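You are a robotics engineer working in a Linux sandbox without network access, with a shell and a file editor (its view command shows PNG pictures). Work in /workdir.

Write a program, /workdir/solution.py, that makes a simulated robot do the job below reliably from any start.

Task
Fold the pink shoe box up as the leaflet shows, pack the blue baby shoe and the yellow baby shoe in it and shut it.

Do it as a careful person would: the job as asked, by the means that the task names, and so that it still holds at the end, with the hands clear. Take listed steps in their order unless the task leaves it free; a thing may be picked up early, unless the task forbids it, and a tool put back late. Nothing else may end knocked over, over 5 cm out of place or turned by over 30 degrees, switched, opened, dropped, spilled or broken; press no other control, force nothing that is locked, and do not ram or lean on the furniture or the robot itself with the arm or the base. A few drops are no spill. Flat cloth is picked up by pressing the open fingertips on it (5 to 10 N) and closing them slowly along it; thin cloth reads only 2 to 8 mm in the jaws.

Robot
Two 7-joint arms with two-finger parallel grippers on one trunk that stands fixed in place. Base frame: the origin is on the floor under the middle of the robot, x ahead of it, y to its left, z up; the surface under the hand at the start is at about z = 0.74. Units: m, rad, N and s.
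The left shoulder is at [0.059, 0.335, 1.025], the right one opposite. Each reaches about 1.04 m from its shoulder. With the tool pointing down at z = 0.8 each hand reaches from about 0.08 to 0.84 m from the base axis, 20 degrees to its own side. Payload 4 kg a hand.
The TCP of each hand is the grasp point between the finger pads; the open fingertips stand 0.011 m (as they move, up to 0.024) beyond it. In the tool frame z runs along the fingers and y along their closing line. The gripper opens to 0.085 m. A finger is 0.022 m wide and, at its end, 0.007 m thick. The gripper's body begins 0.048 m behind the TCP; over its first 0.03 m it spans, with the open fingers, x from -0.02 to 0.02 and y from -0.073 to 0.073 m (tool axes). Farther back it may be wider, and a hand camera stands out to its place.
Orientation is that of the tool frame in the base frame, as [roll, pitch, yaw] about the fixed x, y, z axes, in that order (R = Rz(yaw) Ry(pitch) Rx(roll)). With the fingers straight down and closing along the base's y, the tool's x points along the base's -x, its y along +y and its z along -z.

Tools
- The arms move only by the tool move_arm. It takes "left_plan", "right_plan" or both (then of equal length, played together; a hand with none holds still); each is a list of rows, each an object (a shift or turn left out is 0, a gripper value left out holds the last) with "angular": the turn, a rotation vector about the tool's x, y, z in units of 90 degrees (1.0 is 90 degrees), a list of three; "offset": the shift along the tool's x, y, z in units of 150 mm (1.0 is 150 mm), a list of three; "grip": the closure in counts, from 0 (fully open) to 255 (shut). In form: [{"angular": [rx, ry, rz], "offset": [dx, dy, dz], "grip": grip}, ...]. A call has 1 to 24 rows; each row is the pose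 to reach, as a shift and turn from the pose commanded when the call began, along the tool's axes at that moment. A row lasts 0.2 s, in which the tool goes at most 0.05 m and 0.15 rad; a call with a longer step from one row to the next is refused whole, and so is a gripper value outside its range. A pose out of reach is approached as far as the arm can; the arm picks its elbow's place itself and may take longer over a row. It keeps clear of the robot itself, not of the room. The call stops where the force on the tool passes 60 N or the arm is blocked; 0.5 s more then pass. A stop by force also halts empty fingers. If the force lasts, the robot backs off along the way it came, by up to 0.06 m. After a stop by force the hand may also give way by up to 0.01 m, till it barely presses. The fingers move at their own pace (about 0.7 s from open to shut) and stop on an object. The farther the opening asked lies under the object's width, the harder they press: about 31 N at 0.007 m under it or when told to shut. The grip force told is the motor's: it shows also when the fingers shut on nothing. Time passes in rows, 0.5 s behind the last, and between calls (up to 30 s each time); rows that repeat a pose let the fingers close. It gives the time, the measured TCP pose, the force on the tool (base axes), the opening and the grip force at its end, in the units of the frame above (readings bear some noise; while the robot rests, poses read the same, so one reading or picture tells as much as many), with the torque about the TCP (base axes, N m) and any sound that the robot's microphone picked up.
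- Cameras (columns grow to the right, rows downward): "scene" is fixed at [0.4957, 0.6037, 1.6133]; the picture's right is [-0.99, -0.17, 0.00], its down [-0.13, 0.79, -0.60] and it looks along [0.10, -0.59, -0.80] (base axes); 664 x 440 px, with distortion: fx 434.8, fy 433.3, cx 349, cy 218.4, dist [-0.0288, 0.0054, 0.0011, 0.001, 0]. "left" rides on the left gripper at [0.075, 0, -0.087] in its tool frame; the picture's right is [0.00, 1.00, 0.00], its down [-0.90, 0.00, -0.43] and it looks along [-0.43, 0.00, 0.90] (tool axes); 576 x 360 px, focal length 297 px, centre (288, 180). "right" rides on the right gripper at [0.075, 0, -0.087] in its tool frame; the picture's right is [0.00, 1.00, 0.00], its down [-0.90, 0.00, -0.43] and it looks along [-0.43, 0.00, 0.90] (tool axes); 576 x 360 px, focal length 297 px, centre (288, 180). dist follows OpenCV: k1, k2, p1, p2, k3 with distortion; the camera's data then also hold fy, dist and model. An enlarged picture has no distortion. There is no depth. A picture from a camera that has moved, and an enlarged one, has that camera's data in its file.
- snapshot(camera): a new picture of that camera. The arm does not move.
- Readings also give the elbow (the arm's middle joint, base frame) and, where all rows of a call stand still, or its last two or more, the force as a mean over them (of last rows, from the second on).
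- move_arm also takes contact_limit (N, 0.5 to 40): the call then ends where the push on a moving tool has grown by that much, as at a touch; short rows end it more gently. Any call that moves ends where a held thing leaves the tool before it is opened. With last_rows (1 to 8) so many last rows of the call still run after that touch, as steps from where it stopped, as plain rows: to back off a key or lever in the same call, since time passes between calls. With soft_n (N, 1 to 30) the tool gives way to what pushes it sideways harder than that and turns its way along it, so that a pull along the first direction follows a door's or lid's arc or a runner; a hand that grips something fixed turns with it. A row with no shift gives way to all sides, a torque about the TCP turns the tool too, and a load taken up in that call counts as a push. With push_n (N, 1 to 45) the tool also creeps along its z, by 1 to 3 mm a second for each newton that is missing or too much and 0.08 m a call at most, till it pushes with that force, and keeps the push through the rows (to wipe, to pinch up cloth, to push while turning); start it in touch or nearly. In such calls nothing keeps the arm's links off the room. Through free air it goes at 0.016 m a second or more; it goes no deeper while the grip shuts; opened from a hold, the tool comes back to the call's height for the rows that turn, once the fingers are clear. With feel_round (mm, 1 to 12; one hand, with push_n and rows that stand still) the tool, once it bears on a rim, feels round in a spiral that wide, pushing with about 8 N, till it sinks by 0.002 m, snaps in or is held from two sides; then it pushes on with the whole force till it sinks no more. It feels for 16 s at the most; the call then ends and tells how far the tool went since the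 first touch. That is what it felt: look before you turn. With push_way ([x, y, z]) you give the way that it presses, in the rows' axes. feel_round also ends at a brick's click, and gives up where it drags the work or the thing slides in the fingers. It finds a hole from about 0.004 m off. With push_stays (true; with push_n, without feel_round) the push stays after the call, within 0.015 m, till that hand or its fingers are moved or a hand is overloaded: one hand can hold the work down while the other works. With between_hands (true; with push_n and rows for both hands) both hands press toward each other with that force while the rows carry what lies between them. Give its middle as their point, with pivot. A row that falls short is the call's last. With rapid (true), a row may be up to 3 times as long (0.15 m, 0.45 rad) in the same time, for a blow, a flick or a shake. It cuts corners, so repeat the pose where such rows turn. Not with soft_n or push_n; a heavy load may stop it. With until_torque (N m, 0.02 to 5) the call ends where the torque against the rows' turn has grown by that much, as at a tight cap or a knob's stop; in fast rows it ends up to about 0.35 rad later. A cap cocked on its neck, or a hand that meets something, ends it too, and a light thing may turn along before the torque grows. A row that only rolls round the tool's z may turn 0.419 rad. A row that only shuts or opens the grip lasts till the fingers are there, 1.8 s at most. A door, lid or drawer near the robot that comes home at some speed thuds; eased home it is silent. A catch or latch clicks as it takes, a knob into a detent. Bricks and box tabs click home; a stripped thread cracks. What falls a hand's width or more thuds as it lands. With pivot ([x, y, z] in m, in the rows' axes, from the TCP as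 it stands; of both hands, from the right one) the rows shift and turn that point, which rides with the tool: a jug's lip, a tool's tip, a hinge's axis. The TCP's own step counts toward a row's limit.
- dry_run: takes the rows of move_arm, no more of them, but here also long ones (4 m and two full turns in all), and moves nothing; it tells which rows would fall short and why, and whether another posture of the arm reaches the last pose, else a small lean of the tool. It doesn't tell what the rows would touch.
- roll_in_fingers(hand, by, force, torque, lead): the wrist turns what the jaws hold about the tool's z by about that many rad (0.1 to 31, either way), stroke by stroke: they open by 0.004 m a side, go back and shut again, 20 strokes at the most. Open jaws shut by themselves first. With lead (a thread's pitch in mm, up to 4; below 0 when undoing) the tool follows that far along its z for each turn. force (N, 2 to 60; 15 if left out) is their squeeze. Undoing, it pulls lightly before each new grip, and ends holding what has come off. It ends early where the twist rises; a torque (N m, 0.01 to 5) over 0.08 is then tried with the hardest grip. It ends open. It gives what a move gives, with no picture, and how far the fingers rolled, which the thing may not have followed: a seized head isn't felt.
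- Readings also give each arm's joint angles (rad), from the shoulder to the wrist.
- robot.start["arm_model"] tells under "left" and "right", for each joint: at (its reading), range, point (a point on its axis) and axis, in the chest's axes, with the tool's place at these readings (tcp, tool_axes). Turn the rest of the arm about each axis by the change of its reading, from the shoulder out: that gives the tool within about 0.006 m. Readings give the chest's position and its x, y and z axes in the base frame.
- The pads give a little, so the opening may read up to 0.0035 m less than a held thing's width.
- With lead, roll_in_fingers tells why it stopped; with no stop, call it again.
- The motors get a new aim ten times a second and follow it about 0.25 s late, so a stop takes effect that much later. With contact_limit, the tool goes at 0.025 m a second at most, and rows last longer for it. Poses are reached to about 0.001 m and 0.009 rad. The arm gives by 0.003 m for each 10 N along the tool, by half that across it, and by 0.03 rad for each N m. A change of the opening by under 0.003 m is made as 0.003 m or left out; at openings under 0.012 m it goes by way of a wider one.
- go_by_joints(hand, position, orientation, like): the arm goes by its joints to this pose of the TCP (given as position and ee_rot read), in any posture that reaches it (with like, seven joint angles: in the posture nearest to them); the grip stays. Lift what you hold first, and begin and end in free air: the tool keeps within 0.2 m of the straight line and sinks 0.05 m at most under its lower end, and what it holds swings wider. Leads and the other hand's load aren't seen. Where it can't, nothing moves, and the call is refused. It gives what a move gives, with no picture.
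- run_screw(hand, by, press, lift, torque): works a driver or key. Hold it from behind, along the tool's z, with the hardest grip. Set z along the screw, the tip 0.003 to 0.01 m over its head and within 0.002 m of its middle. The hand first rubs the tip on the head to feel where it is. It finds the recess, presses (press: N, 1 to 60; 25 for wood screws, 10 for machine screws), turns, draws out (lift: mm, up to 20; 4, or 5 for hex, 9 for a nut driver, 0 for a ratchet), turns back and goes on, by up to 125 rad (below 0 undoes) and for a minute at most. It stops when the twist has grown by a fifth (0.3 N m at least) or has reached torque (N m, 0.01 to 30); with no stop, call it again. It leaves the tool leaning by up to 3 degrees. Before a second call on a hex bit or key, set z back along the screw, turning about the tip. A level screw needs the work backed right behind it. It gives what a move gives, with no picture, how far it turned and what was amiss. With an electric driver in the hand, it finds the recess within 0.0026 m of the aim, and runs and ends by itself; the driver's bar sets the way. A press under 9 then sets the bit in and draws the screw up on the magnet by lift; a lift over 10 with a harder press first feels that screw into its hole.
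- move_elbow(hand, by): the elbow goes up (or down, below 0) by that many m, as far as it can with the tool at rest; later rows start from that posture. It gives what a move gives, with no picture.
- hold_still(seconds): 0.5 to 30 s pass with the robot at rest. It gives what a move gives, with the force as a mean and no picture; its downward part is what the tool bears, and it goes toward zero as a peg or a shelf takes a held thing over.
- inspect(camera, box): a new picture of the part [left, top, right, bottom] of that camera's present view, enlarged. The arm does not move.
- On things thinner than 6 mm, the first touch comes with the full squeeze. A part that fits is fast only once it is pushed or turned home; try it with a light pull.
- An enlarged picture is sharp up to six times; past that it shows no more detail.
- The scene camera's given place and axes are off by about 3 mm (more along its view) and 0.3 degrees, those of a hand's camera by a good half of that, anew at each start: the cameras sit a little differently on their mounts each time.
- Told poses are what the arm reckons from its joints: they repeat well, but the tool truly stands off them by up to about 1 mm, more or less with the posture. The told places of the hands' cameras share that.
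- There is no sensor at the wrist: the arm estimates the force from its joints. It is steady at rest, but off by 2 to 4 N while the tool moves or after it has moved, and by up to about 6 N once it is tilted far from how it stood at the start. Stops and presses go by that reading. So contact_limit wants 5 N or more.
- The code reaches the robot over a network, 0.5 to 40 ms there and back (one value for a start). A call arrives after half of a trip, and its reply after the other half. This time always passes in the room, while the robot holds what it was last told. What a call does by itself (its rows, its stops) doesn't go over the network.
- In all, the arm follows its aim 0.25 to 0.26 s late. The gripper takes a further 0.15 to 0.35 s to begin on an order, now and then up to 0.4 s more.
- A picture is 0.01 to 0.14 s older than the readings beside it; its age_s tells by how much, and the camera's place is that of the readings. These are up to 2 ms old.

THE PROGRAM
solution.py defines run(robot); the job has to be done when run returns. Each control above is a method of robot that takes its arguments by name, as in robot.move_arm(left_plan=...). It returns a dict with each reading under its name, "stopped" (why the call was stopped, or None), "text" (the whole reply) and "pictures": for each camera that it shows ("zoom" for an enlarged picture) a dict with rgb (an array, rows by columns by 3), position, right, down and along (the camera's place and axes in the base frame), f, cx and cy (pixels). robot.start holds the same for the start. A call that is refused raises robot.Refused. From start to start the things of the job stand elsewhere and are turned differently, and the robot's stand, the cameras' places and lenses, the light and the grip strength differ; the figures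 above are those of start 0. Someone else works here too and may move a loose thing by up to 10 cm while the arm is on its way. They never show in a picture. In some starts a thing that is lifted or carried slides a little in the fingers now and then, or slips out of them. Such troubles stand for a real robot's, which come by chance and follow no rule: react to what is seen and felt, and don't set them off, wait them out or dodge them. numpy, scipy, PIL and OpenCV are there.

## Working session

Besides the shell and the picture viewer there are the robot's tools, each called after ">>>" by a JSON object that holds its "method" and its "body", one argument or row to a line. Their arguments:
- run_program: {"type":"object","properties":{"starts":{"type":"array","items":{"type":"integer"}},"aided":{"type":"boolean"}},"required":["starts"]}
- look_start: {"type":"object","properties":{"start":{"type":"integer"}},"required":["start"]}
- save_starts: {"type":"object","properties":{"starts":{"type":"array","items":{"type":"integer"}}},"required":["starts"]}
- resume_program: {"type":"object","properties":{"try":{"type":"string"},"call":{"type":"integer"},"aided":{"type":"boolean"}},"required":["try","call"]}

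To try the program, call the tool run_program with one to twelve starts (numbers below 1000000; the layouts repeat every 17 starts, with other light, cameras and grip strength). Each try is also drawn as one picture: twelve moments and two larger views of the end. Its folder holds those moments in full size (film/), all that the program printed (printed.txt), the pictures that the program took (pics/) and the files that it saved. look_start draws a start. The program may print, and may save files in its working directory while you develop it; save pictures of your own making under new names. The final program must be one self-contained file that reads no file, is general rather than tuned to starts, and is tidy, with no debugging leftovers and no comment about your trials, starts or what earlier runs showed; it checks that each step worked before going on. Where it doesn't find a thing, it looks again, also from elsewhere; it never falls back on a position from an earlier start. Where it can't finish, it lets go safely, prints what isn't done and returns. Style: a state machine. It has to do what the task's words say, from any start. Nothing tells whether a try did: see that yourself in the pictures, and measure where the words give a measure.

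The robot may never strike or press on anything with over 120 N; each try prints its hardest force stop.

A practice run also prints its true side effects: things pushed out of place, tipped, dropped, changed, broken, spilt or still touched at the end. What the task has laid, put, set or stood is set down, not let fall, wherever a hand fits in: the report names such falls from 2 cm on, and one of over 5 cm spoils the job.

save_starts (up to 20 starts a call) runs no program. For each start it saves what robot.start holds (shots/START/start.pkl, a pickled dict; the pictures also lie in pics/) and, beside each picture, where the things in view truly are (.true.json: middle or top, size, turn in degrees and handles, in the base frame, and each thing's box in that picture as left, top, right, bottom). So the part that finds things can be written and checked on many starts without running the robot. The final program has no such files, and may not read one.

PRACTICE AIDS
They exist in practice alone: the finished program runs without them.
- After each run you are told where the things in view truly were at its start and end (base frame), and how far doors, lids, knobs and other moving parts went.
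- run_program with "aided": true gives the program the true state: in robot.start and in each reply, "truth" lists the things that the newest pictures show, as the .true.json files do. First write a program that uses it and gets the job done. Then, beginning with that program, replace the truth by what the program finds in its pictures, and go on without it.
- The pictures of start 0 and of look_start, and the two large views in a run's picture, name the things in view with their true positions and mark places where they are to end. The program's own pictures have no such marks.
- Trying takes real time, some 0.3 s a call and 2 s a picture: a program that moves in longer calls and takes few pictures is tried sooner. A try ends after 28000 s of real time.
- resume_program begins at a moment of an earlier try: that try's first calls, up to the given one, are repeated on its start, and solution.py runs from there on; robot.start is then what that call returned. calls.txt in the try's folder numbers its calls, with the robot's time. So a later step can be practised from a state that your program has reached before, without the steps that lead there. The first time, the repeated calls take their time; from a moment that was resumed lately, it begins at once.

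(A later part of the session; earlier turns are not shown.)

```bash
cd /workdir && ls && cat my/lib.py
```

```text
my
pics
runs
shots
solution.py
start0
import numpy as np
from scipy.spatial.transform import Rotation as Rot
from PIL import Image
np.set_printoptions(precision=1,suppress=True,linewidth=200)
MM=1e-3
SIGN={'left':1,'right':-1}; OTHER={'left':'right','right':'left'}
def sin(a): return np.sin(np.radians(a))
def cos(a): return np.cos(np.radians(a))
def rv(v): return Rot.from_rotvec(v).as_matrix()
def rz(a): return rv([0,0,np.radians(a)])
def logR(R): return Rot.from_matrix(R).as_rotvec()
def reach(gap): return 24-56.93+np.sqrt(57.15**2-(gap/2-5)**2)
def axes(q):
    return rv(np.radians([-q[5],q[4],0]))@rz(q[3])@np.diag([1.,-1,-1])
def tcp(q):
    R=axes(q); return (q[:3]-R[:,2]*reach(q[6]))*MM,R
class Box:
    def __init__(s,o,yaw): s.o=np.array(o,float); s.yaw=yaw; s.R=rz(yaw)
    def P(s,p): return s.o+s.R@np.asarray(p,float)
    def inv(s,p): return s.R.T@(np.asarray(p)-s.o)
    def q(s,h,tip,cam=180,lean=(0,0),gap=0):
        """pose written for the left hand; mirrored for the right"""
        g=SIGN[h]; l=s.R@[lean[0],g*lean[1],0]
        return np.array([*s.P([tip[0],g*tip[1],tip[2]]),180+g*(cam-180)+s.yaw,l[0],l[1],gap])
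class Bot:
    def __init__(s,robot):
        s.r=robot; s.last=robot.start; s.q={}; s.cmd={}; s.pics=dict(robot.start.get('pictures',{}))
        if 'left_position' not in s.last: s.wait(0.5)
        if 'scene' not in s.pics: s.look()
        for h in SIGN: s.sync(h,s.last[h+'_grip_width']*1000)
    def meas(s,h):
        return np.array(s.last[h+'_position']),Rot.from_euler('xyz',s.last[h+'_ee_rot']).as_matrix()
    def force(s,h): return np.array(s.last[h+'_force'])
    def tip(s,h):
        p,R=s.meas(h); return p/MM+R[:,2]*reach(min(85,s.last[h+'_grip_width']*1000))
    def sync(s,h,gap=None):
        p,R=s.cmd[h]=s.meas(h)
        gap=min(85,s.q[h][6] if gap is None else gap)
        up=-R[:,2]; a=np.degrees(np.arccos(np.clip(up[2],-1,1))); l=up[:2]/max(1e-9,np.hypot(*up[:2]))*a
        x=rv(np.radians([-l[1],l[0],0])).T@R[:,0]; c=np.degrees(np.arctan2(x[1],x[0]))
        mid=s.q[h][3] if h in s.q else 180+SIGN[h]*125
        s.q[h]=np.array([*(p/MM+R[:,2]*reach(gap)),mid+(c-mid+180)%360-180,*l,gap])
    def rows(s,plans,step,turn,hold):
        rows={h:[] for h in plans}; cur={h:s.q[h] for h in plans}
        for i in range(max(len(v) for v in plans.values())):
            n=1; to={h:v[min(i,len(v)-1)] for h,v in plans.items()}
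            for h in plans:
                d=to[h]-cur[h]; ang=np.hypot(d[3],np.hypot(d[4],d[5]))*1.1
                n=max(n,np.ceil((np.linalg.norm(d[:3])+0.42*np.hypot(d[4],d[5]))/step-1e-6),np.ceil(ang/turn-1e-6))
            for h in plans:
                rows[h]+=[cur[h]+(to[h]-cur[h])*k/n for k in range(1,int(n)+1)]
            cur=to
        return {h:v+[v[-1]]*hold for h,v in rows.items()}
    def move(s,plans,step=40,turn=8,hold=0,**kw):
        rows=s.rows(plans,step,turn,hold)
        for a in range(0,len(next(iter(rows.values()))),24):
            args=dict(kw)
            for h in plans:
                p0,R0=s.cmd[h]; out=[]
                for q in rows[h][a:a+24]:
                    p,R=tcp(q)
                    out.append(dict(offset=(R0.T@(p-p0)/0.15).tolist(),angular=(logR(R0.T@R)/(np.pi/2)).tolist(),grip=int(np.clip(round(255-3*q[6]),0,255))))
                args[h+'_plan']=out
            s.last=s.r.move_arm(**args)
            for h in plans: s.q[h]=rows[h][a:a+24][-1]; s.cmd[h]=tcp(s.q[h])
            extra=[l for l in s.last['text'].split('\n') if not l.startswith(('stops so far','time','left_','right_','chest','left joints','right joints'))]
            if extra: print('   TEXT',s.r._n,extra)
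            if s.last['stopped']:
                for h in plans: s.sync(h)
                return False
        return True
    def travel(s,goals,z,step=40):
        plans={}
        for h,q in goals.items():
            a=s.q[h].copy(); a[2]=max(a[2],z); b=q.copy(); b[2]=max(b[2],z); plans[h]=[a,b,q]
        for v in plans.values(): v[1:1]=[v[0]]; v.insert(-1,v[-2])
        return s.move(plans,step=70,turn=20,rapid=True)
    def wait(s,t): s.last=s.r.hold_still(seconds=t)
    def look(s,cam='scene'):
        r=s.r.snapshot(camera=cam); s.pics[cam]=r['pictures'][cam]; return r
SKIP=['back ear']
def things(r):
    return {x['name'].replace('pink shoe box ','').replace('pink shoe box','box'):x for x in r['truth']}
def angles(r,skip=None):
    T=things(r)
    return ' '.join(f"{n.replace('left ','L').replace('right ','R').replace(' ','_')}={t['now']:.0f}" for n,t in sorted(T.items()) if 'now' in t and abs(t['now'])>0.9 and not any(k in n for k in SKIP))+(f" | box {T['box']['centre']} {T['box']['yaw']} tilt {T['box']['tilt']}" if 'box' in T else '')
def truebox(r):
    T=things(r); c=np.array(T['box']['centre'])*1000; ds=[]
    for n,key,u,v in [('back wall','pivot',74.1,0),('front wall','pivot',-74.1,0),('left side','pivot',0,96.5),('right side','pivot',0,-96.5),('box','centre',0,0)]:
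        if n in T: ds.append((u,v,*(np.array(T[n][key][:2])*1000)))
    if 'lid' in T and abs(T['back wall']['now'])<1 and abs(T['lid']['now'])<1: ds.append((196.2,0,*(np.array(T['lid']['centre'][:2])*1000)))
    ds=np.array(ds); A=ds[:,:2]; B=ds[:,2:]
    a=A-A.mean(0); b=B-B.mean(0)
    yaw=np.degrees(np.arctan2((a[:,0]*b[:,1]-a[:,1]*b[:,0]).sum(),(a*b).sum())) if len(ds)>1 else (T['box']['yaw']+180)%180-90
    return Box([*(B.mean(0)-rz(yaw)[:2,:2]@A.mean(0)),740],yaw)
def zoom(bot,cam,p,half,name=None):
    pic=bot.pics[cam]
    d=p*MM-pic['position']; z=d@pic['along']
    x=pic['cx']+pic['f']*(d@pic['right'])/z; y=pic['cy']+pic['f']*(d@pic['down'])/z
    H,W=pic['rgb'].shape[:2]; a=half*MM*pic['f']/z; b=a*H/W
    r=bot.r.inspect(camera=cam,box=[int(max(0,x-a)),int(max(0,y-b)),int(min(W,x+a)),int(min(H,y+b))])
    if name: Image.fromarray(r['pictures']['zoom']['rgb']).save(name+'.png')
    return r
def rep(b,B,h,tag=''):
    print(tag,h[0],'tip',B.inv(b.tip(h)),'cmd',B.inv(b.q[h][:3]),'F',B.R.T@b.force(h),'w',round(b.last[h+'_grip_width']*1000,1),'n',b.r._n,'t',b.last['time'])
def ang(b,cam,tag=''):
    r=b.look(cam); Image.fromarray(r['pictures'][cam]['rgb']).save(f'{b.r._n:03d}_{tag}.png'); print(tag,'n',b.r._n,angles(r)); return r
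```

```bash
cd /workdir && cat my/steps.py && cat my/e4.py && cat my/e5.py && cat my/mk.sh && ls runs && cat runs/020*/calls.txt | head -100
```

```text
def hold(b,B,h,u,v,cam=180,lean=(0,10),z=100,w=-9):
    b.travel({h:B.q(h,(u,v,12),cam,lean)},B.o[2]+z)
    b.move({h:[B.q(h,(u,v,w),cam,lean)]},step=7)
def side(b,B,h,u=-25,top=153):
    def edge(v,w,lean):
        return B.q(h,(u,v+10.6*cos(lean),w-10.6*sin(lean)),270,(0,lean))
    def at(th,r,off,lean): return edge(96.5+r*cos(th)+off*sin(th),1.5+r*sin(th)-off*cos(th),lean)
    b.travel({h:edge(158,10,0)},B.o[2]+100)
    b.move({h:[edge(158,-0.3,0),edge(141,-0.3,0)]},step=5)
    b.move({h:[at(th,44.5,1.5-2*min(1,th/10)+0.3,0) for th in range(5,61,5)]},step=5)
    b.move({h:[at(55,58,4,0),edge(156,25,12),edge(156,11,25),edge(142,11,25),at(40,44,1.5,35)]},step=12)
    over=[at(th,44,1.5,min(35,35-(th-110)*0.35)) for th in list(range(50,141,10))+[top]]
    b.move({h:over},step=10)
    b.wait(6); rep(b,B,h,'over')
    b.move({h:over[-2:0:-2]},step=20)
def ear(b,B,h,end,sd=87,last=148,r=38,gap=7,z=20):
    # the ear lies loosely between the jaws, which turn about its crease
    up=np.array([0,cos(sd),sin(sd)]); inw=np.array([0,-sin(sd),cos(sd)]); out=np.array([end,0,0.])
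    o=np.array([end*70.7,96.5,1.5])
    def at(ph,gap,z=z): return B.q(h,o+(out*cos(ph)+inw*sin(ph))*r+up*z,270+end*(90-ph),(0,90-sd),gap)
    b.travel({h:at(-6,44,70)},B.o[2]+75)
    b.move({h:[at(-6,44)]},step=20)
    b.move({h:[at(-3,gap)]},hold=3)
    b.move({h:[at(ph,gap) for ph in np.linspace(0,last,21)]},step=10)
    b.wait(4); rep(b,B,h,'ear')
    b.move({h:[at(ph,gap) for ph in np.linspace(last,86,9)]+[at(86,24)]*3+[at(86,24,70)]},step=20)
def dirn(a): return np.array([-cos(a),sin(a)])
def chain(a1,psi,s):
    return np.array([-74.1,1.5])+53.1*dirn(a1)+7*dirn(min(a1+82,a1+(psi-a1)*0.85))+(s-7)*dirn(psi)+1.5*dirn(psi-90)
def hook_front(b,B,h,v=25,pre=6,s=45):
    # cam away from the robot; the x face of the shut fingers lifts the free edge
    o=OTHER[h]; held=b.q[o].copy(); brace=held.copy(); brace[:3]+=B.R@[-6,0,0]
    def face(p): return B.q(h,(p[0]-10.6,v,p[1]),360)
    b.travel({h:face((-195,10))},B.o[2]+90)
    b.move({h:[face((-195,-0.3)),face((-184.7,-0.3)),face((-184.7+pre,-0.3))],o:[held,held,brace]},step=5)
    b.move({h:[face(chain(0,f,55)+[p-2.5,-0.5]) for f,p in ((8,7),(16,9),(24,10),(32,10),(40,9))],o:[brace]},step=4)
    b.move({h:[face((-190,28)),face((-192,4))],o:[held]},step=10); ang(b,h,'pried')
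    way=[face(chain(0,f,54)+[p,-d]) for f,p,d in ((20,-3,15),(20,5,15),(30,7,14),(45,7,13),(60,5,12),(75,3,10))]
    b.move({h:way+[face(chain(2,92,s)+[3,0]),face(chain(4,104,s)+[3,0])],o:[held]+[brace]*3+[(brace+held)/2,held]},step=5)
    ang(b,h,'hooked')
def roll_front(b,B,h,v=25,s=45,top=80):
    def face(p): return B.q(h,(p[0]-10.6,v,p[1]),360)
    def at(a,psi): return chain(a,psi,s)+2*dirn(psi+90)
    b.move({h:[face(at(a,a+100-4*a/top)) for a in np.linspace(12,top,7)]},step=6)
    rep(b,B,h,'up'); ang(b,h,'up')
    def pose(p,gap): return B.q(h,(p[0]-gap/2,v,p[1]),450,(0,0),gap)
    p=at(top,top+96)-[2,0.5]
    b.move({h:[pose(p,0)]})
    b.move({h:[pose(p,g) for g in range(7,57,7)]},step=4)
    ang(b,h,'open')
    way=[]
    for k in np.linspace(0.1,1,10):
        a=top+(88-top)*k; psi=top+96+(260-top-96)*k; p=chain(a,psi,s-2)+1.5*dirn(psi+90)
        way.append(pose(p,p[0]+75.6+53*cos(a)+5*(1-k)+1))
    for i in (0,3,6):
        b.move({h:way[i:i+3+(i==6)]},step=4,contact_limit=25)
        rep(b,B,h,'down'); ang(b,h,'down')
    w=B.inv(b.q[h][:3])[2]
    b.move({h:[B.q(h,(-70.6,v,w),450,(0,0),0)]},step=4,hold=4)
    rep(b,B,h,'pinch'); ang(b,h,'pinch')
    b.move({h:[B.q(h,(-70.6,v,w),450,(0,0),40)]},hold=3)
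    b.move({h:[B.q(h,(-70.6,v,100),450,(0,0),40)]})
REPLICA=dict(o=(441,15),yaw=-8)
VIEW=dict(views=[(200,35)],centre=(0,0,50))
def run(robot):
    b=Bot(robot); B=truebox(robot.start); print(B.o,B.yaw); SKIP.clear()
    for h in ('left','right'):
        o=OTHER[h]
        b.travel({h:B.q(h,(-25,170,100),270),o:B.q(o,(30,35,100),180,(0,10))},840)
        hold(b,B,o,30,35)
        side(b,B,h); ang(b,h,'side')
    for h in ('right','left'):
        o=OTHER[h]
        b.travel({h:B.q(h,(-110,110,90),180,(0,3),44),o:B.q(o,(205,60,90),360,(8,10))},830)
        hold(b,B,o,205,60,360,(8,10),z=0,w=-5)
        for end in (-1,1):
            ear(b,B,h,end); r=ang(b,h,'ear')
    b.travel({h:B.q(h,(0,120,120),180) for h in SIGN},860)
    r=b.look('left'); B=truebox(r); print(B.o,B.yaw,angles(r),robot._n); SKIP.append('back ear')
    h='right';o='left'
    b.travel({h:B.q(h,(-195,90,120),360),o:B.q(o,(25,90,120),360,(28,0))},860)
    hold(b,B,o,28,25,360,(28,0),z=60,w=-11)
    hook_front(b,B,h); roll_front(b,B,h); ang(b,h,'end')
    b.travel({h:B.q(h,(0,200,200),360) for h in SIGN},900)
    r=zoom(b,'scene',B.P([0,0,30]),200,'end'); print(angles(r),robot._n)
REPLICA=dict(o=(441,15),yaw=-8,sets={'side':76,'ear':83,'left front ear':72})
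VIEW=dict(views=[(60,30)],centre=(-60,0,50),verbose=1,scale=1.4)
def run(robot):
    b=Bot(robot); r=b.look('left'); B=truebox(r); print(B.o,B.yaw,angles(r))
    h='right';o='left'
    b.travel({h:B.q(h,(-195,90,120),360),o:B.q(o,(25,90,120),360,(28,0))},860)
    hold(b,B,o,28,25,360,(28,0),z=60,w=-11)
    hook_front(b,B,h); roll_front(b,B,h); ang(b,h,'end')
    b.travel({h:B.q(h,(0,200,200),360) for h in SIGN},900)
    r=zoom(b,'scene',B.P([0,0,30]),200,'end'); print(angles(r),robot._n)
#!/bin/bash
cd /workdir; cat my/lib.py "$@" > solution.py
002_start6
003_start15
004_start15
005_start15
006_start15
007_start15
008_start15
009_start15
010_start15
011_start15
012_start15
013_start15
014_start15
015_start15
016_start15
017_start15
018_start15
019_start15
020_start15
1 2.5 s move_arm
2 4.2 s move_arm
3 5.4 s move_arm
4 7.1 s move_arm
5 9.1 s move_arm
6 12.0 s move_arm
7 15.2 s move_arm
8 18.1 s move_arm
9 24.6 s hold_still
10 26.2 s move_arm
11 26.2 s snapshot
12 29.1 s move_arm
13 30.8 s move_arm
14 32.0 s move_arm
15 33.7 s move_arm
16 35.6 s move_arm
17 38.6 s move_arm
18 41.8 s move_arm
19 44.7 s move_arm
20 51.2 s hold_still
21 53.0 s move_arm
22 53.0 s snapshot
23 57.5 s move_arm
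24 59.3 s move_arm
25 60.4 s move_arm
26 61.9 s move_arm
27 63.1 s move_arm
28 64.4 s move_arm
29 69.8 s move_arm
30 73.7 s move_arm
31 78.2 s hold_still
32 83.8 s move_arm
33 83.8 s snapshot
34 86.5 s move_arm
35 87.7 s move_arm
36 89.0 s move_arm
37 94.3 s move_arm
38 98.3 s move_arm
39 102.8 s hold_still
40 108.4 s move_arm
41 108.4 s snapshot
42 112.7 s move_arm
43 114.4 s move_arm
44 115.6 s move_arm
45 117.1 s move_arm
46 118.2 s move_arm
47 119.6 s move_arm
48 124.9 s move_arm
49 128.9 s move_arm
50 133.4 s hold_still
51 139.0 s move_arm
52 139.0 s snapshot
53 141.7 s move_arm
54 142.9 s move_arm
55 144.2 s move_arm
56 150.3 s move_arm
57 154.3 s move_arm
58 158.8 s hold_still
59 164.5 s move_arm
60 164.5 s snapshot
61 168.6 s move_arm
62 168.6 s snapshot
63 173.5 s move_arm
64 175.4 s move_arm
65 176.7 s move_arm
66 179.1 s move_arm
67 181.2 s move_arm
68 184.0 s move_arm
69 185.7 s move_arm
70 185.7 s snapshot
71 191.9 s move_arm
72 192.0 s snapshot
73 192.8 s move_arm
74 192.9 s snapshot
75 194.6 s move_arm
76 196.7 s move_arm
77 196.8 s snapshot
78 199.1 s move_arm
79 199.2 s snapshot
80 201.0 s move_arm
81 201.1 s snapshot
82 202.5 s move_arm
83 202.6 s snapshot
84 204.9 s move_arm
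85 204.9 s snapshot
86 206.4 s move_arm
87 207.3 s move_arm
88 207.3 s snapshot
89 210.6 s move_arm
90 210.6 s inspect
```

```bash
cd /workdir && cat my/replica.py && cat my/rr.py
```

```text
"""Offline stand-in for the robot (my own rough model), for checking paths and clearances."""
import numpy as np, mujoco, cv2, pickle, sys
from scipy.spatial.transform import Rotation as Rot
from scipy.spatial import ConvexHull
from PIL import Image
def reach(gap): return 24-56.93+np.sqrt(57.15**2-(gap/2-5)**2)
def mir(P): return [(u,-v) for u,v in P]
def sym(P): return P+mir(P)
EAR=[(70.7,99.3),(130.7,99.3),(130.7,137.5),(111,147.8),(70.7,147.8)]
WING=[(134,91.8),(136,101),(142,110),(152,119),(167,128),(183,137),(242,137),(259,91.8)]
SIDE=[(-70.7,96.5),(70.7,96.5),(70.7,150),(-70.7,150)]
FE=[(-u,v) for u,v in EAR]
PAN=[('box',None,(0,0),None,sym([(-74.1,96.5),(74.1,96.5)]),0),
('left side','box',(0,96.5),(1,0,0),SIDE,141),('right side','box',(0,-96.5),(-1,0,0),mir(SIDE),141),
('left back ear','left side',(70.7,123),(0,-1,0),EAR,49),('right back ear','right side',(70.7,-123),(0,-1,0),mir(EAR),49),
('left front ear','left side',(-70.7,123),(0,1,0),FE,49),('right front ear','right side',(-70.7,-123),(0,1,0),mir(FE),49),
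('front wall','box',(-74.1,0),(0,1,0),sym([(-74.1,97.8),(-127.2,97.8)]),195),
('wall top','front wall',(-127.2,0),(0,1,0),sym([(-127.2,94),(-134.1,94)]),188),
('inner wall','wall top',(-134.1,0),(0,1,0),sym([(-134.1,94),(-184.7,91)]),188),
('back wall','box',(74.1,0),(0,-1,0),sym([(74.1,97.2),(127.1,97.2)]),195),
('lid','back wall',(127.1,0),(0,-1,0),sym([(127.1,92),(265.1,92)]),185),
('left lid wing','lid',(196,91.8),(1,0,0),WING,125),('right lid wing','lid',(196,-91.8),(-1,0,0),mir(WING),125),
('lid flap','lid',(265.1,0),(0,-1,0),sym([(265.1,88),(309.6,82)]),176)]
def S(a): return ' '.join('%.6g'%x for x in np.ravel(a))
def build(o,yaw,shoes):
    assets=[]
    def mesh(n,V): assets.append(f'<mesh name="{n}" vertex="{S(np.array(V)*1e-3)}"/>')
    def body(name,pp):
        n,par,piv,ax,out,L=[p for p in PAN if p[0]==name][0]
        mesh(n,[(u-piv[0],v-piv[1],w) for u,v in out for w in (-1.5,1.5)])
        j=f'<joint name="{n}" axis="{S(ax)}" stiffness="1" damping="{L*1e-5}" armature="2e-5"/>' if par else '<freejoint/>'
        pos=S(np.array([piv[0]-pp[0],piv[1]-pp[1],0])*1e-3) if par else S(np.array([o[0],o[1],741.5])*1e-3)
        return f'<body name="{n}" pos="{pos}" euler="0 0 {0 if par else yaw}">{j}<geom name="{n}" type="mesh" mesh="{n}" density="170" friction="0.45" rgba="0.9 0.55 0.65 1"/>'+''.join(body(p[0],piv) for p in PAN if p[1]==n)+'</body>'
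    box=body('box',(0,0)); hands='';act=''
    for s,t in ((1,'p'),(-1,'m')):
        mesh('pad'+t,[(x*10.6,s*y,z) for x in (-1,1) for y,z in ((0,0),(4.5,0),(7.2,-3),(7.2,-37.5),(0,-37.5))])
        mesh('back'+t,[(x*7.5,s*y,z) for x in (-1,1) for y,z in ((6,-5),(11,-5),(13,-10),(13,-40),(6,-40))])
        mesh('knuck'+t,[(x*13.5,s*y,z) for x in (-1,1) for y,z in ((1,-38),(13,-36),(31,-43),(33,-53),(1,-50))])
    for i,h in enumerate(('left','right')):
        G=lambda n,a,c='0.25 0.25 0.28 1': f'<geom name="{h} {n}" {a} contype="{2<<i}" conaffinity="1" priority="1" friction="0.8" mass="0.01" rgba="{c}"/>'
        B=lambda n,lo,hi: G(n,f'type="box" pos="{S((np.array(lo)+hi)/2e3)}" size="{S((np.array(hi)-lo)/2e3)}"')
        f=''
        for s,t in ((1,'p'),(-1,'m')):
            f+=f'<body name="{h}f{t}" gravcomp="1"><joint name="{h}y{t}" type="slide" axis="0 {s} 0" armature="0.3" damping="40"/><joint name="{h}z{t}" type="slide" axis="0 0 1" armature="0.3" damping="100"/>'+G('pad'+t,f'type="mesh" mesh="pad{t}"','0.6 0.6 0.65 1')+G('back'+t,f'type="mesh" mesh="back{t}"')+G('knuck'+t,f'type="mesh" mesh="knuck{t}"')+'</body>'
            f+=G('outer'+t,'type="box" size="0.015 0.006 0.03" pos="0 0.01 0" euler="10 0 0"')+G('inner'+t,'type="box" size="0.0195 0.006 0.033" pos="0 0.01 0" euler="10 0 0"')
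            act+=f'<position name="{h}y{t}" joint="{h}y{t}" kp="9000" forcerange="-31 31"/><position name="{h}z{t}" joint="{h}z{t}" kp="30000"/>'
        js=''.join(f'<joint name="{h}t{k}" type="slide" axis="{S(np.eye(3)[k])}" armature="1" damping="60"/>' for k in range(3))+''.join(f'<joint name="{h}r{k}" axis="{S(np.eye(3)[k])}" armature="0.02" damping="2"/>' for k in range(3))
        act+=''.join(f'<position name="{h}t{k}" joint="{h}t{k}" kp="{(1300,1300,2300)[k]}"/>' for k in range(3))+''.join(f'<position name="{h}r{k}" joint="{h}r{k}" kp="60"/>' for k in range(3))
        hands+=f'<body name="{h}0" gravcomp="1">{js}<inertial pos="0 0 0" mass="0.1" diaginertia="1e-3 1e-3 1e-3"/><body name="{h}" euler="180 0 0" gravcomp="1">'+B('palm',(-20,-38,-103),(20,38,-48))+G('base','type="cylinder" size="0.04 0.11" pos="0 0 -0.213"','0.85 0.85 0.85 1')+B('pod',(-57,-18,-120),(-30,18,-85))+B('cam',(66,-14,-115),(98,14,-84))+B('module',(30,-45,-167),(80,45,-140))+f+'</body></body>'
    sh=''.join(f'<body name="shoe{k}" pos="{x/1e3} {y/1e3} 0.7555" euler="0 0 {a}"><freejoint/><geom name="shoe{k}" type="box" size="0.0525 0.022 0.0155" mass="0.03" rgba="{c} 1"/></body>' for k,((x,y,a),c) in enumerate(zip(shoes,('0.3 0.5 0.9','0.9 0.8 0.2'))))
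    lf=Rot.from_euler('z',yaw,degrees=True).apply([0.37+0.078,0,0.134])+[o[0]/1e3,o[1]/1e3,0.74]
    xml=f'''<mujoco><option timestep="0.001" integrator="implicitfast" cone="elliptic" impratio="5"><flag midphase="disable" multiccd="enable"/></option>
    <default><geom solref="0.004 1" solimp="0.95 0.99 0.0005"/></default><asset>{''.join(assets)}</asset><worldbody>
    <geom name="table" type="plane" pos="0 0 0.74" size="2 2 0.1" friction="0.5"/>
    <body pos="{S(lf)}" euler="0 0 {yaw}"><geom name="leaflet" type="box" size="0.002 0.21 0.155" euler="0 30 0" rgba="0.9 0.9 0.85 1"/></body>{box}{hands}{sh}</worldbody><actuator>{act}</actuator></mujoco>'''
    return mujoco.MjModel.from_xml_string(xml)
class Replica:
    class Refused(Exception): pass
    def __init__(s,o=(441,15),yaw=0,shoes=(),sets=None,ratio=0.6,My=1.0):
        s.m=m=build(o,yaw,shoes); s.d=d=mujoco.MjData(m); s._n=0; s.o=np.array([o[0],o[1],740])/1e3; s.yaw=yaw; s.ratio=ratio; s.My=My
        s.names=[p[0] for p in PAN[1:]]; s.L=np.array([p[5] for p in PAN[1:]])*1e-3
        s.j=np.array([m.joint(n).id for n in s.names]); s.a=m.jnt_qposadr[s.j]
        s.rest=np.zeros(len(s.j)); s.mx=np.zeros(len(s.j)); s.latched=False; s.frames=[]; s.nextf=0; s.every=None; s.views=[(200,30)]
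        for n,a in (sets or {}).items():
            for k,nn in enumerate(s.names):
                if nn.endswith(n): s.rest[k]=a; s.mx[k]=a/ratio; d.qpos[s.a[k]]=np.radians(a)
        s.cmd={}; s.gap={}; s.gaim={}; s.eul={}; s.seen={}
        for h,y in (('left',0.2),('right',-0.2)):
            s.cmd[h]=(np.array([0.45,y,1.0]),np.diag([-1.,1,-1])); s.gap[h]=s.gaim[h]=85.; s.eul[h]=np.array([0,0,np.pi])
            s.aim(h,*s.cmd[h])
        for i in range(m.nu): d.qpos[m.jnt_qposadr[m.actuator_trnid[i,0]]]=d.ctrl[i]
        s.hg={h:[g for g in range(m.ngeom) if (m.geom(g).name or '').startswith(h+' ') and m.geom_contype[g]>1] for h in s.cmd}
        s.crease(); mujoco.mj_forward(m,d); s.start=s.read(True); s.start['pictures']={'scene':None}
    def aim(s,h,p,R):
        m,d=s.m,s.d
        e=Rot.from_matrix(R@np.diag([1,-1,-1])).as_euler('XYZ'); e[2]=s.eul[h][2]+(e[2]-s.eul[h][2]+np.pi)%(2*np.pi)-np.pi; s.eul[h]=e
        i=m.actuator(h+'t0').id; d.ctrl[i:i+3]=p; d.ctrl[i+3:i+6]=e
        s.gap[h]+=np.clip(s.gaim[h]-s.gap[h],-1.2,1.2); g=s.gap[h]
        ga=max(0,(d.joint(h+'yp').qpos[0]+d.joint(h+'ym').qpos[0])*1e3) if d.time>0 else g; z=reach(min(ga,85)); k=ga/85
        for sg,t in ((1,'p'),(-1,'m')):
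            d.actuator(h+'y'+t).ctrl=g/2e3; d.actuator(h+'z'+t).ctrl=z/1e3
            for n,A,Bv in (('outer',(ga/2+26,z-48),(60+8*np.sin(k*np.pi/2),-62-26*k)),('inner',(ga/2+7,z-44),(13,-78))):
                A=np.array(A);Bv=np.array(Bv); gm=m.geom(f'{h} {n}{t}'); c=(A+Bv)/2e3; gm.pos=[0,sg*c[0],c[1]]
                a=np.arctan2(-sg*(A-Bv)[0],(A-Bv)[1]); gm.quat=[np.cos(a/2),np.sin(a/2),0,0]; gm.size[2]=np.linalg.norm(A-Bv)/2e3+0.004
    def crease(s):
        th=np.degrees(s.d.qpos[s.a]); s.mx=np.maximum(s.mx,np.abs(th))
        e=8.7+(1.04-s.ratio)*np.maximum(0,s.mx-8.7)
        s.rest=np.clip(s.rest,th-e,th+9)
        lim=th-np.maximum(8.7,(1-s.ratio)*s.mx); s.rest+=np.maximum(0,lim-s.rest)*0.01/3
        s.m.jnt_stiffness[s.j]=s.My*s.L/np.radians(e); s.m.qpos_spring[s.a]=np.radians(s.rest)
        k=[s.names.index(n) for n in ('front wall','wall top','inner wall')]
        if not s.latched and abs(th[k].sum()-270)<4 and abs(th[k[0]]-90)<5: s.latched=True; print('   [click]')
        if s.latched: s.m.jnt_stiffness[s.j[k]]=8; s.m.qpos_spring[s.a[k]]=np.pi/2
    def run(s,T,path=None):
        m,d=s.m,s.d; N=int(round(T/0.01))
        for i in range(N):
            for h in s.cmd:
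                if path and h in path:
                    (p0,R0),(p1,R1),w=path[h]; k=(i+1)/N; s.aim(h,p0+(p1-p0)*k,R0@Rot.from_rotvec(w*k).as_matrix())
                elif s.gap[h]!=s.gaim[h] or i==0: s.aim(h,*s.cmd[h])
            s.crease(); mujoco.mj_step(m,d,10)
            if i%5==0: s.watch()
            if s.every and d.time>=s.nextf: s.nextf=d.time+s.every; s.shot()
        dm=min((mujoco.mj_geomDistance(m,d,a,b,0.04,None),a,b) for a in s.hg['left'] for b in s.hg['right'] if np.linalg.norm(d.geom_xpos[a]-d.geom_xpos[b])<m.geom_rbound[a]+m.geom_rbound[b]+0.04) if any(np.linalg.norm(d.geom_xpos[a]-d.geom_xpos[b])<m.geom_rbound[a]+m.geom_rbound[b]+0.04 for a in s.hg['left'] for b in s.hg['right']) else (1,0,0)
        if dm[0]<0.03:
            k='NEAR '+m.geom(dm[1]).name+'/'+m.geom(dm[2]).name; s.seen[k]=min(s.seen.get(k,99),dm[0]*1e3)
    def watch(s):
        m,d=s.m,s.d; f=np.zeros(6); tot={}
        for i in range(d.ncon):
            a,b=d.contact.geom[i]
            if m.geom_contype[a]>1 or m.geom_contype[b]>1:
                if m.geom_contype[a]<=1: a,b=b,a
                mujoco.mj_contactForce(m,d,i,f); k=m.geom(a).name.replace('left ','L').replace('right ','R')+'>'+m.geom(b).name; tot[k]=tot.get(k,0)+f[0]
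        for k,v in tot.items(): s.seen[k]=max(s.seen.get(k,0),v)
    def read(s,truth=False):
        m,d=s.m,s.d; r={'stopped':None,'text':'time:','time':round(d.time,1),'pictures':{}}
        for h in s.cmd:
            r[h+'_position']=d.body(h).xpos.copy(); r[h+'_ee_rot']=Rot.from_matrix(d.body(h).xmat.reshape(3,3)).as_euler('xyz')
            i=m.actuator(h+'t0').id; r[h+'_force']=-d.actuator_force[i:i+3].copy(); r[h+'_grip_width']=max(0,d.joint(h+'yp').qpos[0]+d.joint(h+'ym').qpos[0])
        if truth:
            R=d.body('box').xmat.reshape(3,3)
            r['truth']=[dict(name='pink shoe box',centre=np.round(d.body('box').xpos,3).tolist(),yaw=round(np.degrees(np.arctan2(R[1,0],R[0,0]))-90,1),tilt=round(np.degrees(np.arccos(min(1,R[2,2])))))]
            for n,a in zip(s.names,s.a): r['truth'].append(dict(name='pink shoe box '+n,now=np.degrees(d.qpos[a]),pivot=d.body(n).xpos.copy(),centre=d.geom(n).xpos.copy()))
        return r
    def done(s):
        s._n+=1
        if s.seen and s.verbose: print('     .',s._n,' '.join(f'{k}:{v:.0f}' for k,v in s.seen.items() if s.verbose>1 or 'pad' not in k or 'leaf' in k or 'shoe' in k or v>35)) if (s.verbose>1 or any('pad' not in k or 'leaf' in k or 'shoe' in k or v>35 for k,v in s.seen.items())) else None
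        s.seen={}
    verbose=1
    def move_arm(s,left_plan=None,right_plan=None,**kw):
        plans={h:p for h,p in (('left',left_plan),('right',right_plan)) if p}; base=dict(s.cmd)
        for i in range(len(next(iter(plans.values())))):
            path={}
            for h,p in plans.items():
                p0,R0=base[h]; new=(p0+R0@np.array(p[i]['offset'])*0.15,R0@Rot.from_rotvec(np.array(p[i]['angular'])*np.pi/2).as_matrix())
                w=Rot.from_matrix(s.cmd[h][1].T@new[1]).as_rotvec()
                if max(np.linalg.norm(new[0]-s.cmd[h][0])/0.05,np.linalg.norm(w)/0.15)>(3 if kw.get('rapid') else 1): raise s.Refused('step')
                path[h]=(s.cmd[h],new,w); s.cmd[h]=new; s.gaim[h]=85-p[i]['grip']/3 if p[i]['grip']<255 else -7
            s.run(0.2,path)
        s.run(0.5); s.done(); return s.read()
    def hold_still(s,seconds): s.run(seconds); s.done(); return s.read()
    def snapshot(s,camera):
        s._n+=1; r=s.read(True); r['pictures']={camera:{'rgb':np.zeros((4,4,3),'u1')}}; s.shot(); return r
    def shot(s):
        for az,el in s.views: s.frames.append(s.draw(az,el))
    scale=1.25; centre=(30,0,70)
    def draw(s,az,el,W=400,H=300):
        m,d=s.m,s.d; az=np.radians(az+s.yaw); el=np.radians(el)
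        z=np.array([np.cos(az)*np.cos(el),np.sin(az)*np.cos(el),np.sin(el)]); x=np.array([-np.sin(az),np.cos(az),0]); C=np.array([x,-np.cross(z,x),z])
        c0=s.o+Rot.from_euler('z',s.yaw,degrees=True).apply(s.centre)/1e3
        im=np.full((H,W,3),(70,110,90),'u1'); zb=np.full((H,W),-1e9)
        for g in range(1,m.ngeom):
            t=m.geom_type[g]; sz=m.geom_size[g]
            if m.geom(g).name=='leaflet' and np.cos(az-np.radians(s.yaw))>0.3: continue
            if t==7: k=m.geom_dataid[g]; V=m.mesh_vert[m.mesh_vertadr[k]:m.mesh_vertadr[k]+m.mesh_vertnum[k]]
            elif t==6: V=np.array([(a,b,c) for a in (-1,1) for b in (-1,1) for c in (-1,1)])*sz
            else: V=np.array([(sz[0]*np.cos(a),sz[0]*np.sin(a),c*sz[1]) for a in np.arange(10)*0.628 for c in (-1,1)])
            P=((V@d.geom_xmat[g].reshape(3,3).T+d.geom_xpos[g]-c0)@C.T)*1e3*s.scale+[W/2,H/2,0]
            hull=ConvexHull(P)
            for f,eq in zip(hull.simplices,hull.equations):
                if eq[2]<1e-3: continue
                T=P[f]; lo=np.clip(np.floor(T[:,:2].min(0)).astype(int),0,[W,H]); hi=np.clip(np.ceil(T[:,:2].max(0)).astype(int)+1,0,[W,H])
                if (hi<=lo).any(): continue
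                mk=np.zeros((hi[1]-lo[1],hi[0]-lo[0]),'u1'); cv2.fillConvexPoly(mk,np.round((T[:,:2]-lo)*16).astype('i4'),1,8,4)
                yy,xx=np.mgrid[lo[1]:hi[1],lo[0]:hi[0]]; zz=np.clip(-(eq[0]*xx+eq[1]*yy+eq[3])/eq[2],T[:,2].min(),T[:,2].max())
                sl=np.s_[lo[1]:hi[1],lo[0]:hi[0]]; ok=(mk>0)&(zz>zb[sl]); zb[sl][ok]=zz[ok]
                im[sl][ok]=m.geom_rgba[g,:3]*255*np.clip(0.6+0.4*(eq[:3]@[0.5,-0.6,0.62]),0.25,1)
        e=cv2.morphologyEx(np.clip(zb,-1e4,1e4).astype('f4'),cv2.MORPH_GRADIENT,np.ones((2,2)))>8; im[e]=im[e]//3
        cv2.putText(im,f'{s._n} {d.time:.1f}s',(3,13),0,0.45,(255,255,0),1); return im
    def save(s,name='/workdir/my/t.png',cols=4,sel=None):
        F=s.frames if sel is None else s.frames[sel]
        if not F: return
        F=F+[F[0]*0]*(-len(F)%cols); Image.fromarray(np.vstack([np.hstack(F[i:i+cols]) for i in range(0,len(F),cols)])).save(name)
import sys,os,time; sys.path.insert(0,'/workdir/my')
from replica import Replica
os.makedirs('/tmp/rr',exist_ok=True)
src=''.join(open('/workdir/'+f).read() for f in ['my/lib.py','my/steps.py']+sys.argv[1:2])
os.chdir('/tmp/rr'); G={}; exec(compile(src,'x','exec'),G); G['zoom']=lambda b,*a,**k:b.look()
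r=Replica(**G.get('REPLICA',{}))
for k,v in G.get('VIEW',{}).items(): setattr(r,k,v)
t=time.time()
try: G['run'](r)
finally: r.save(); print('real',round(time.time()-t),'sim',round(r.d.time))
```

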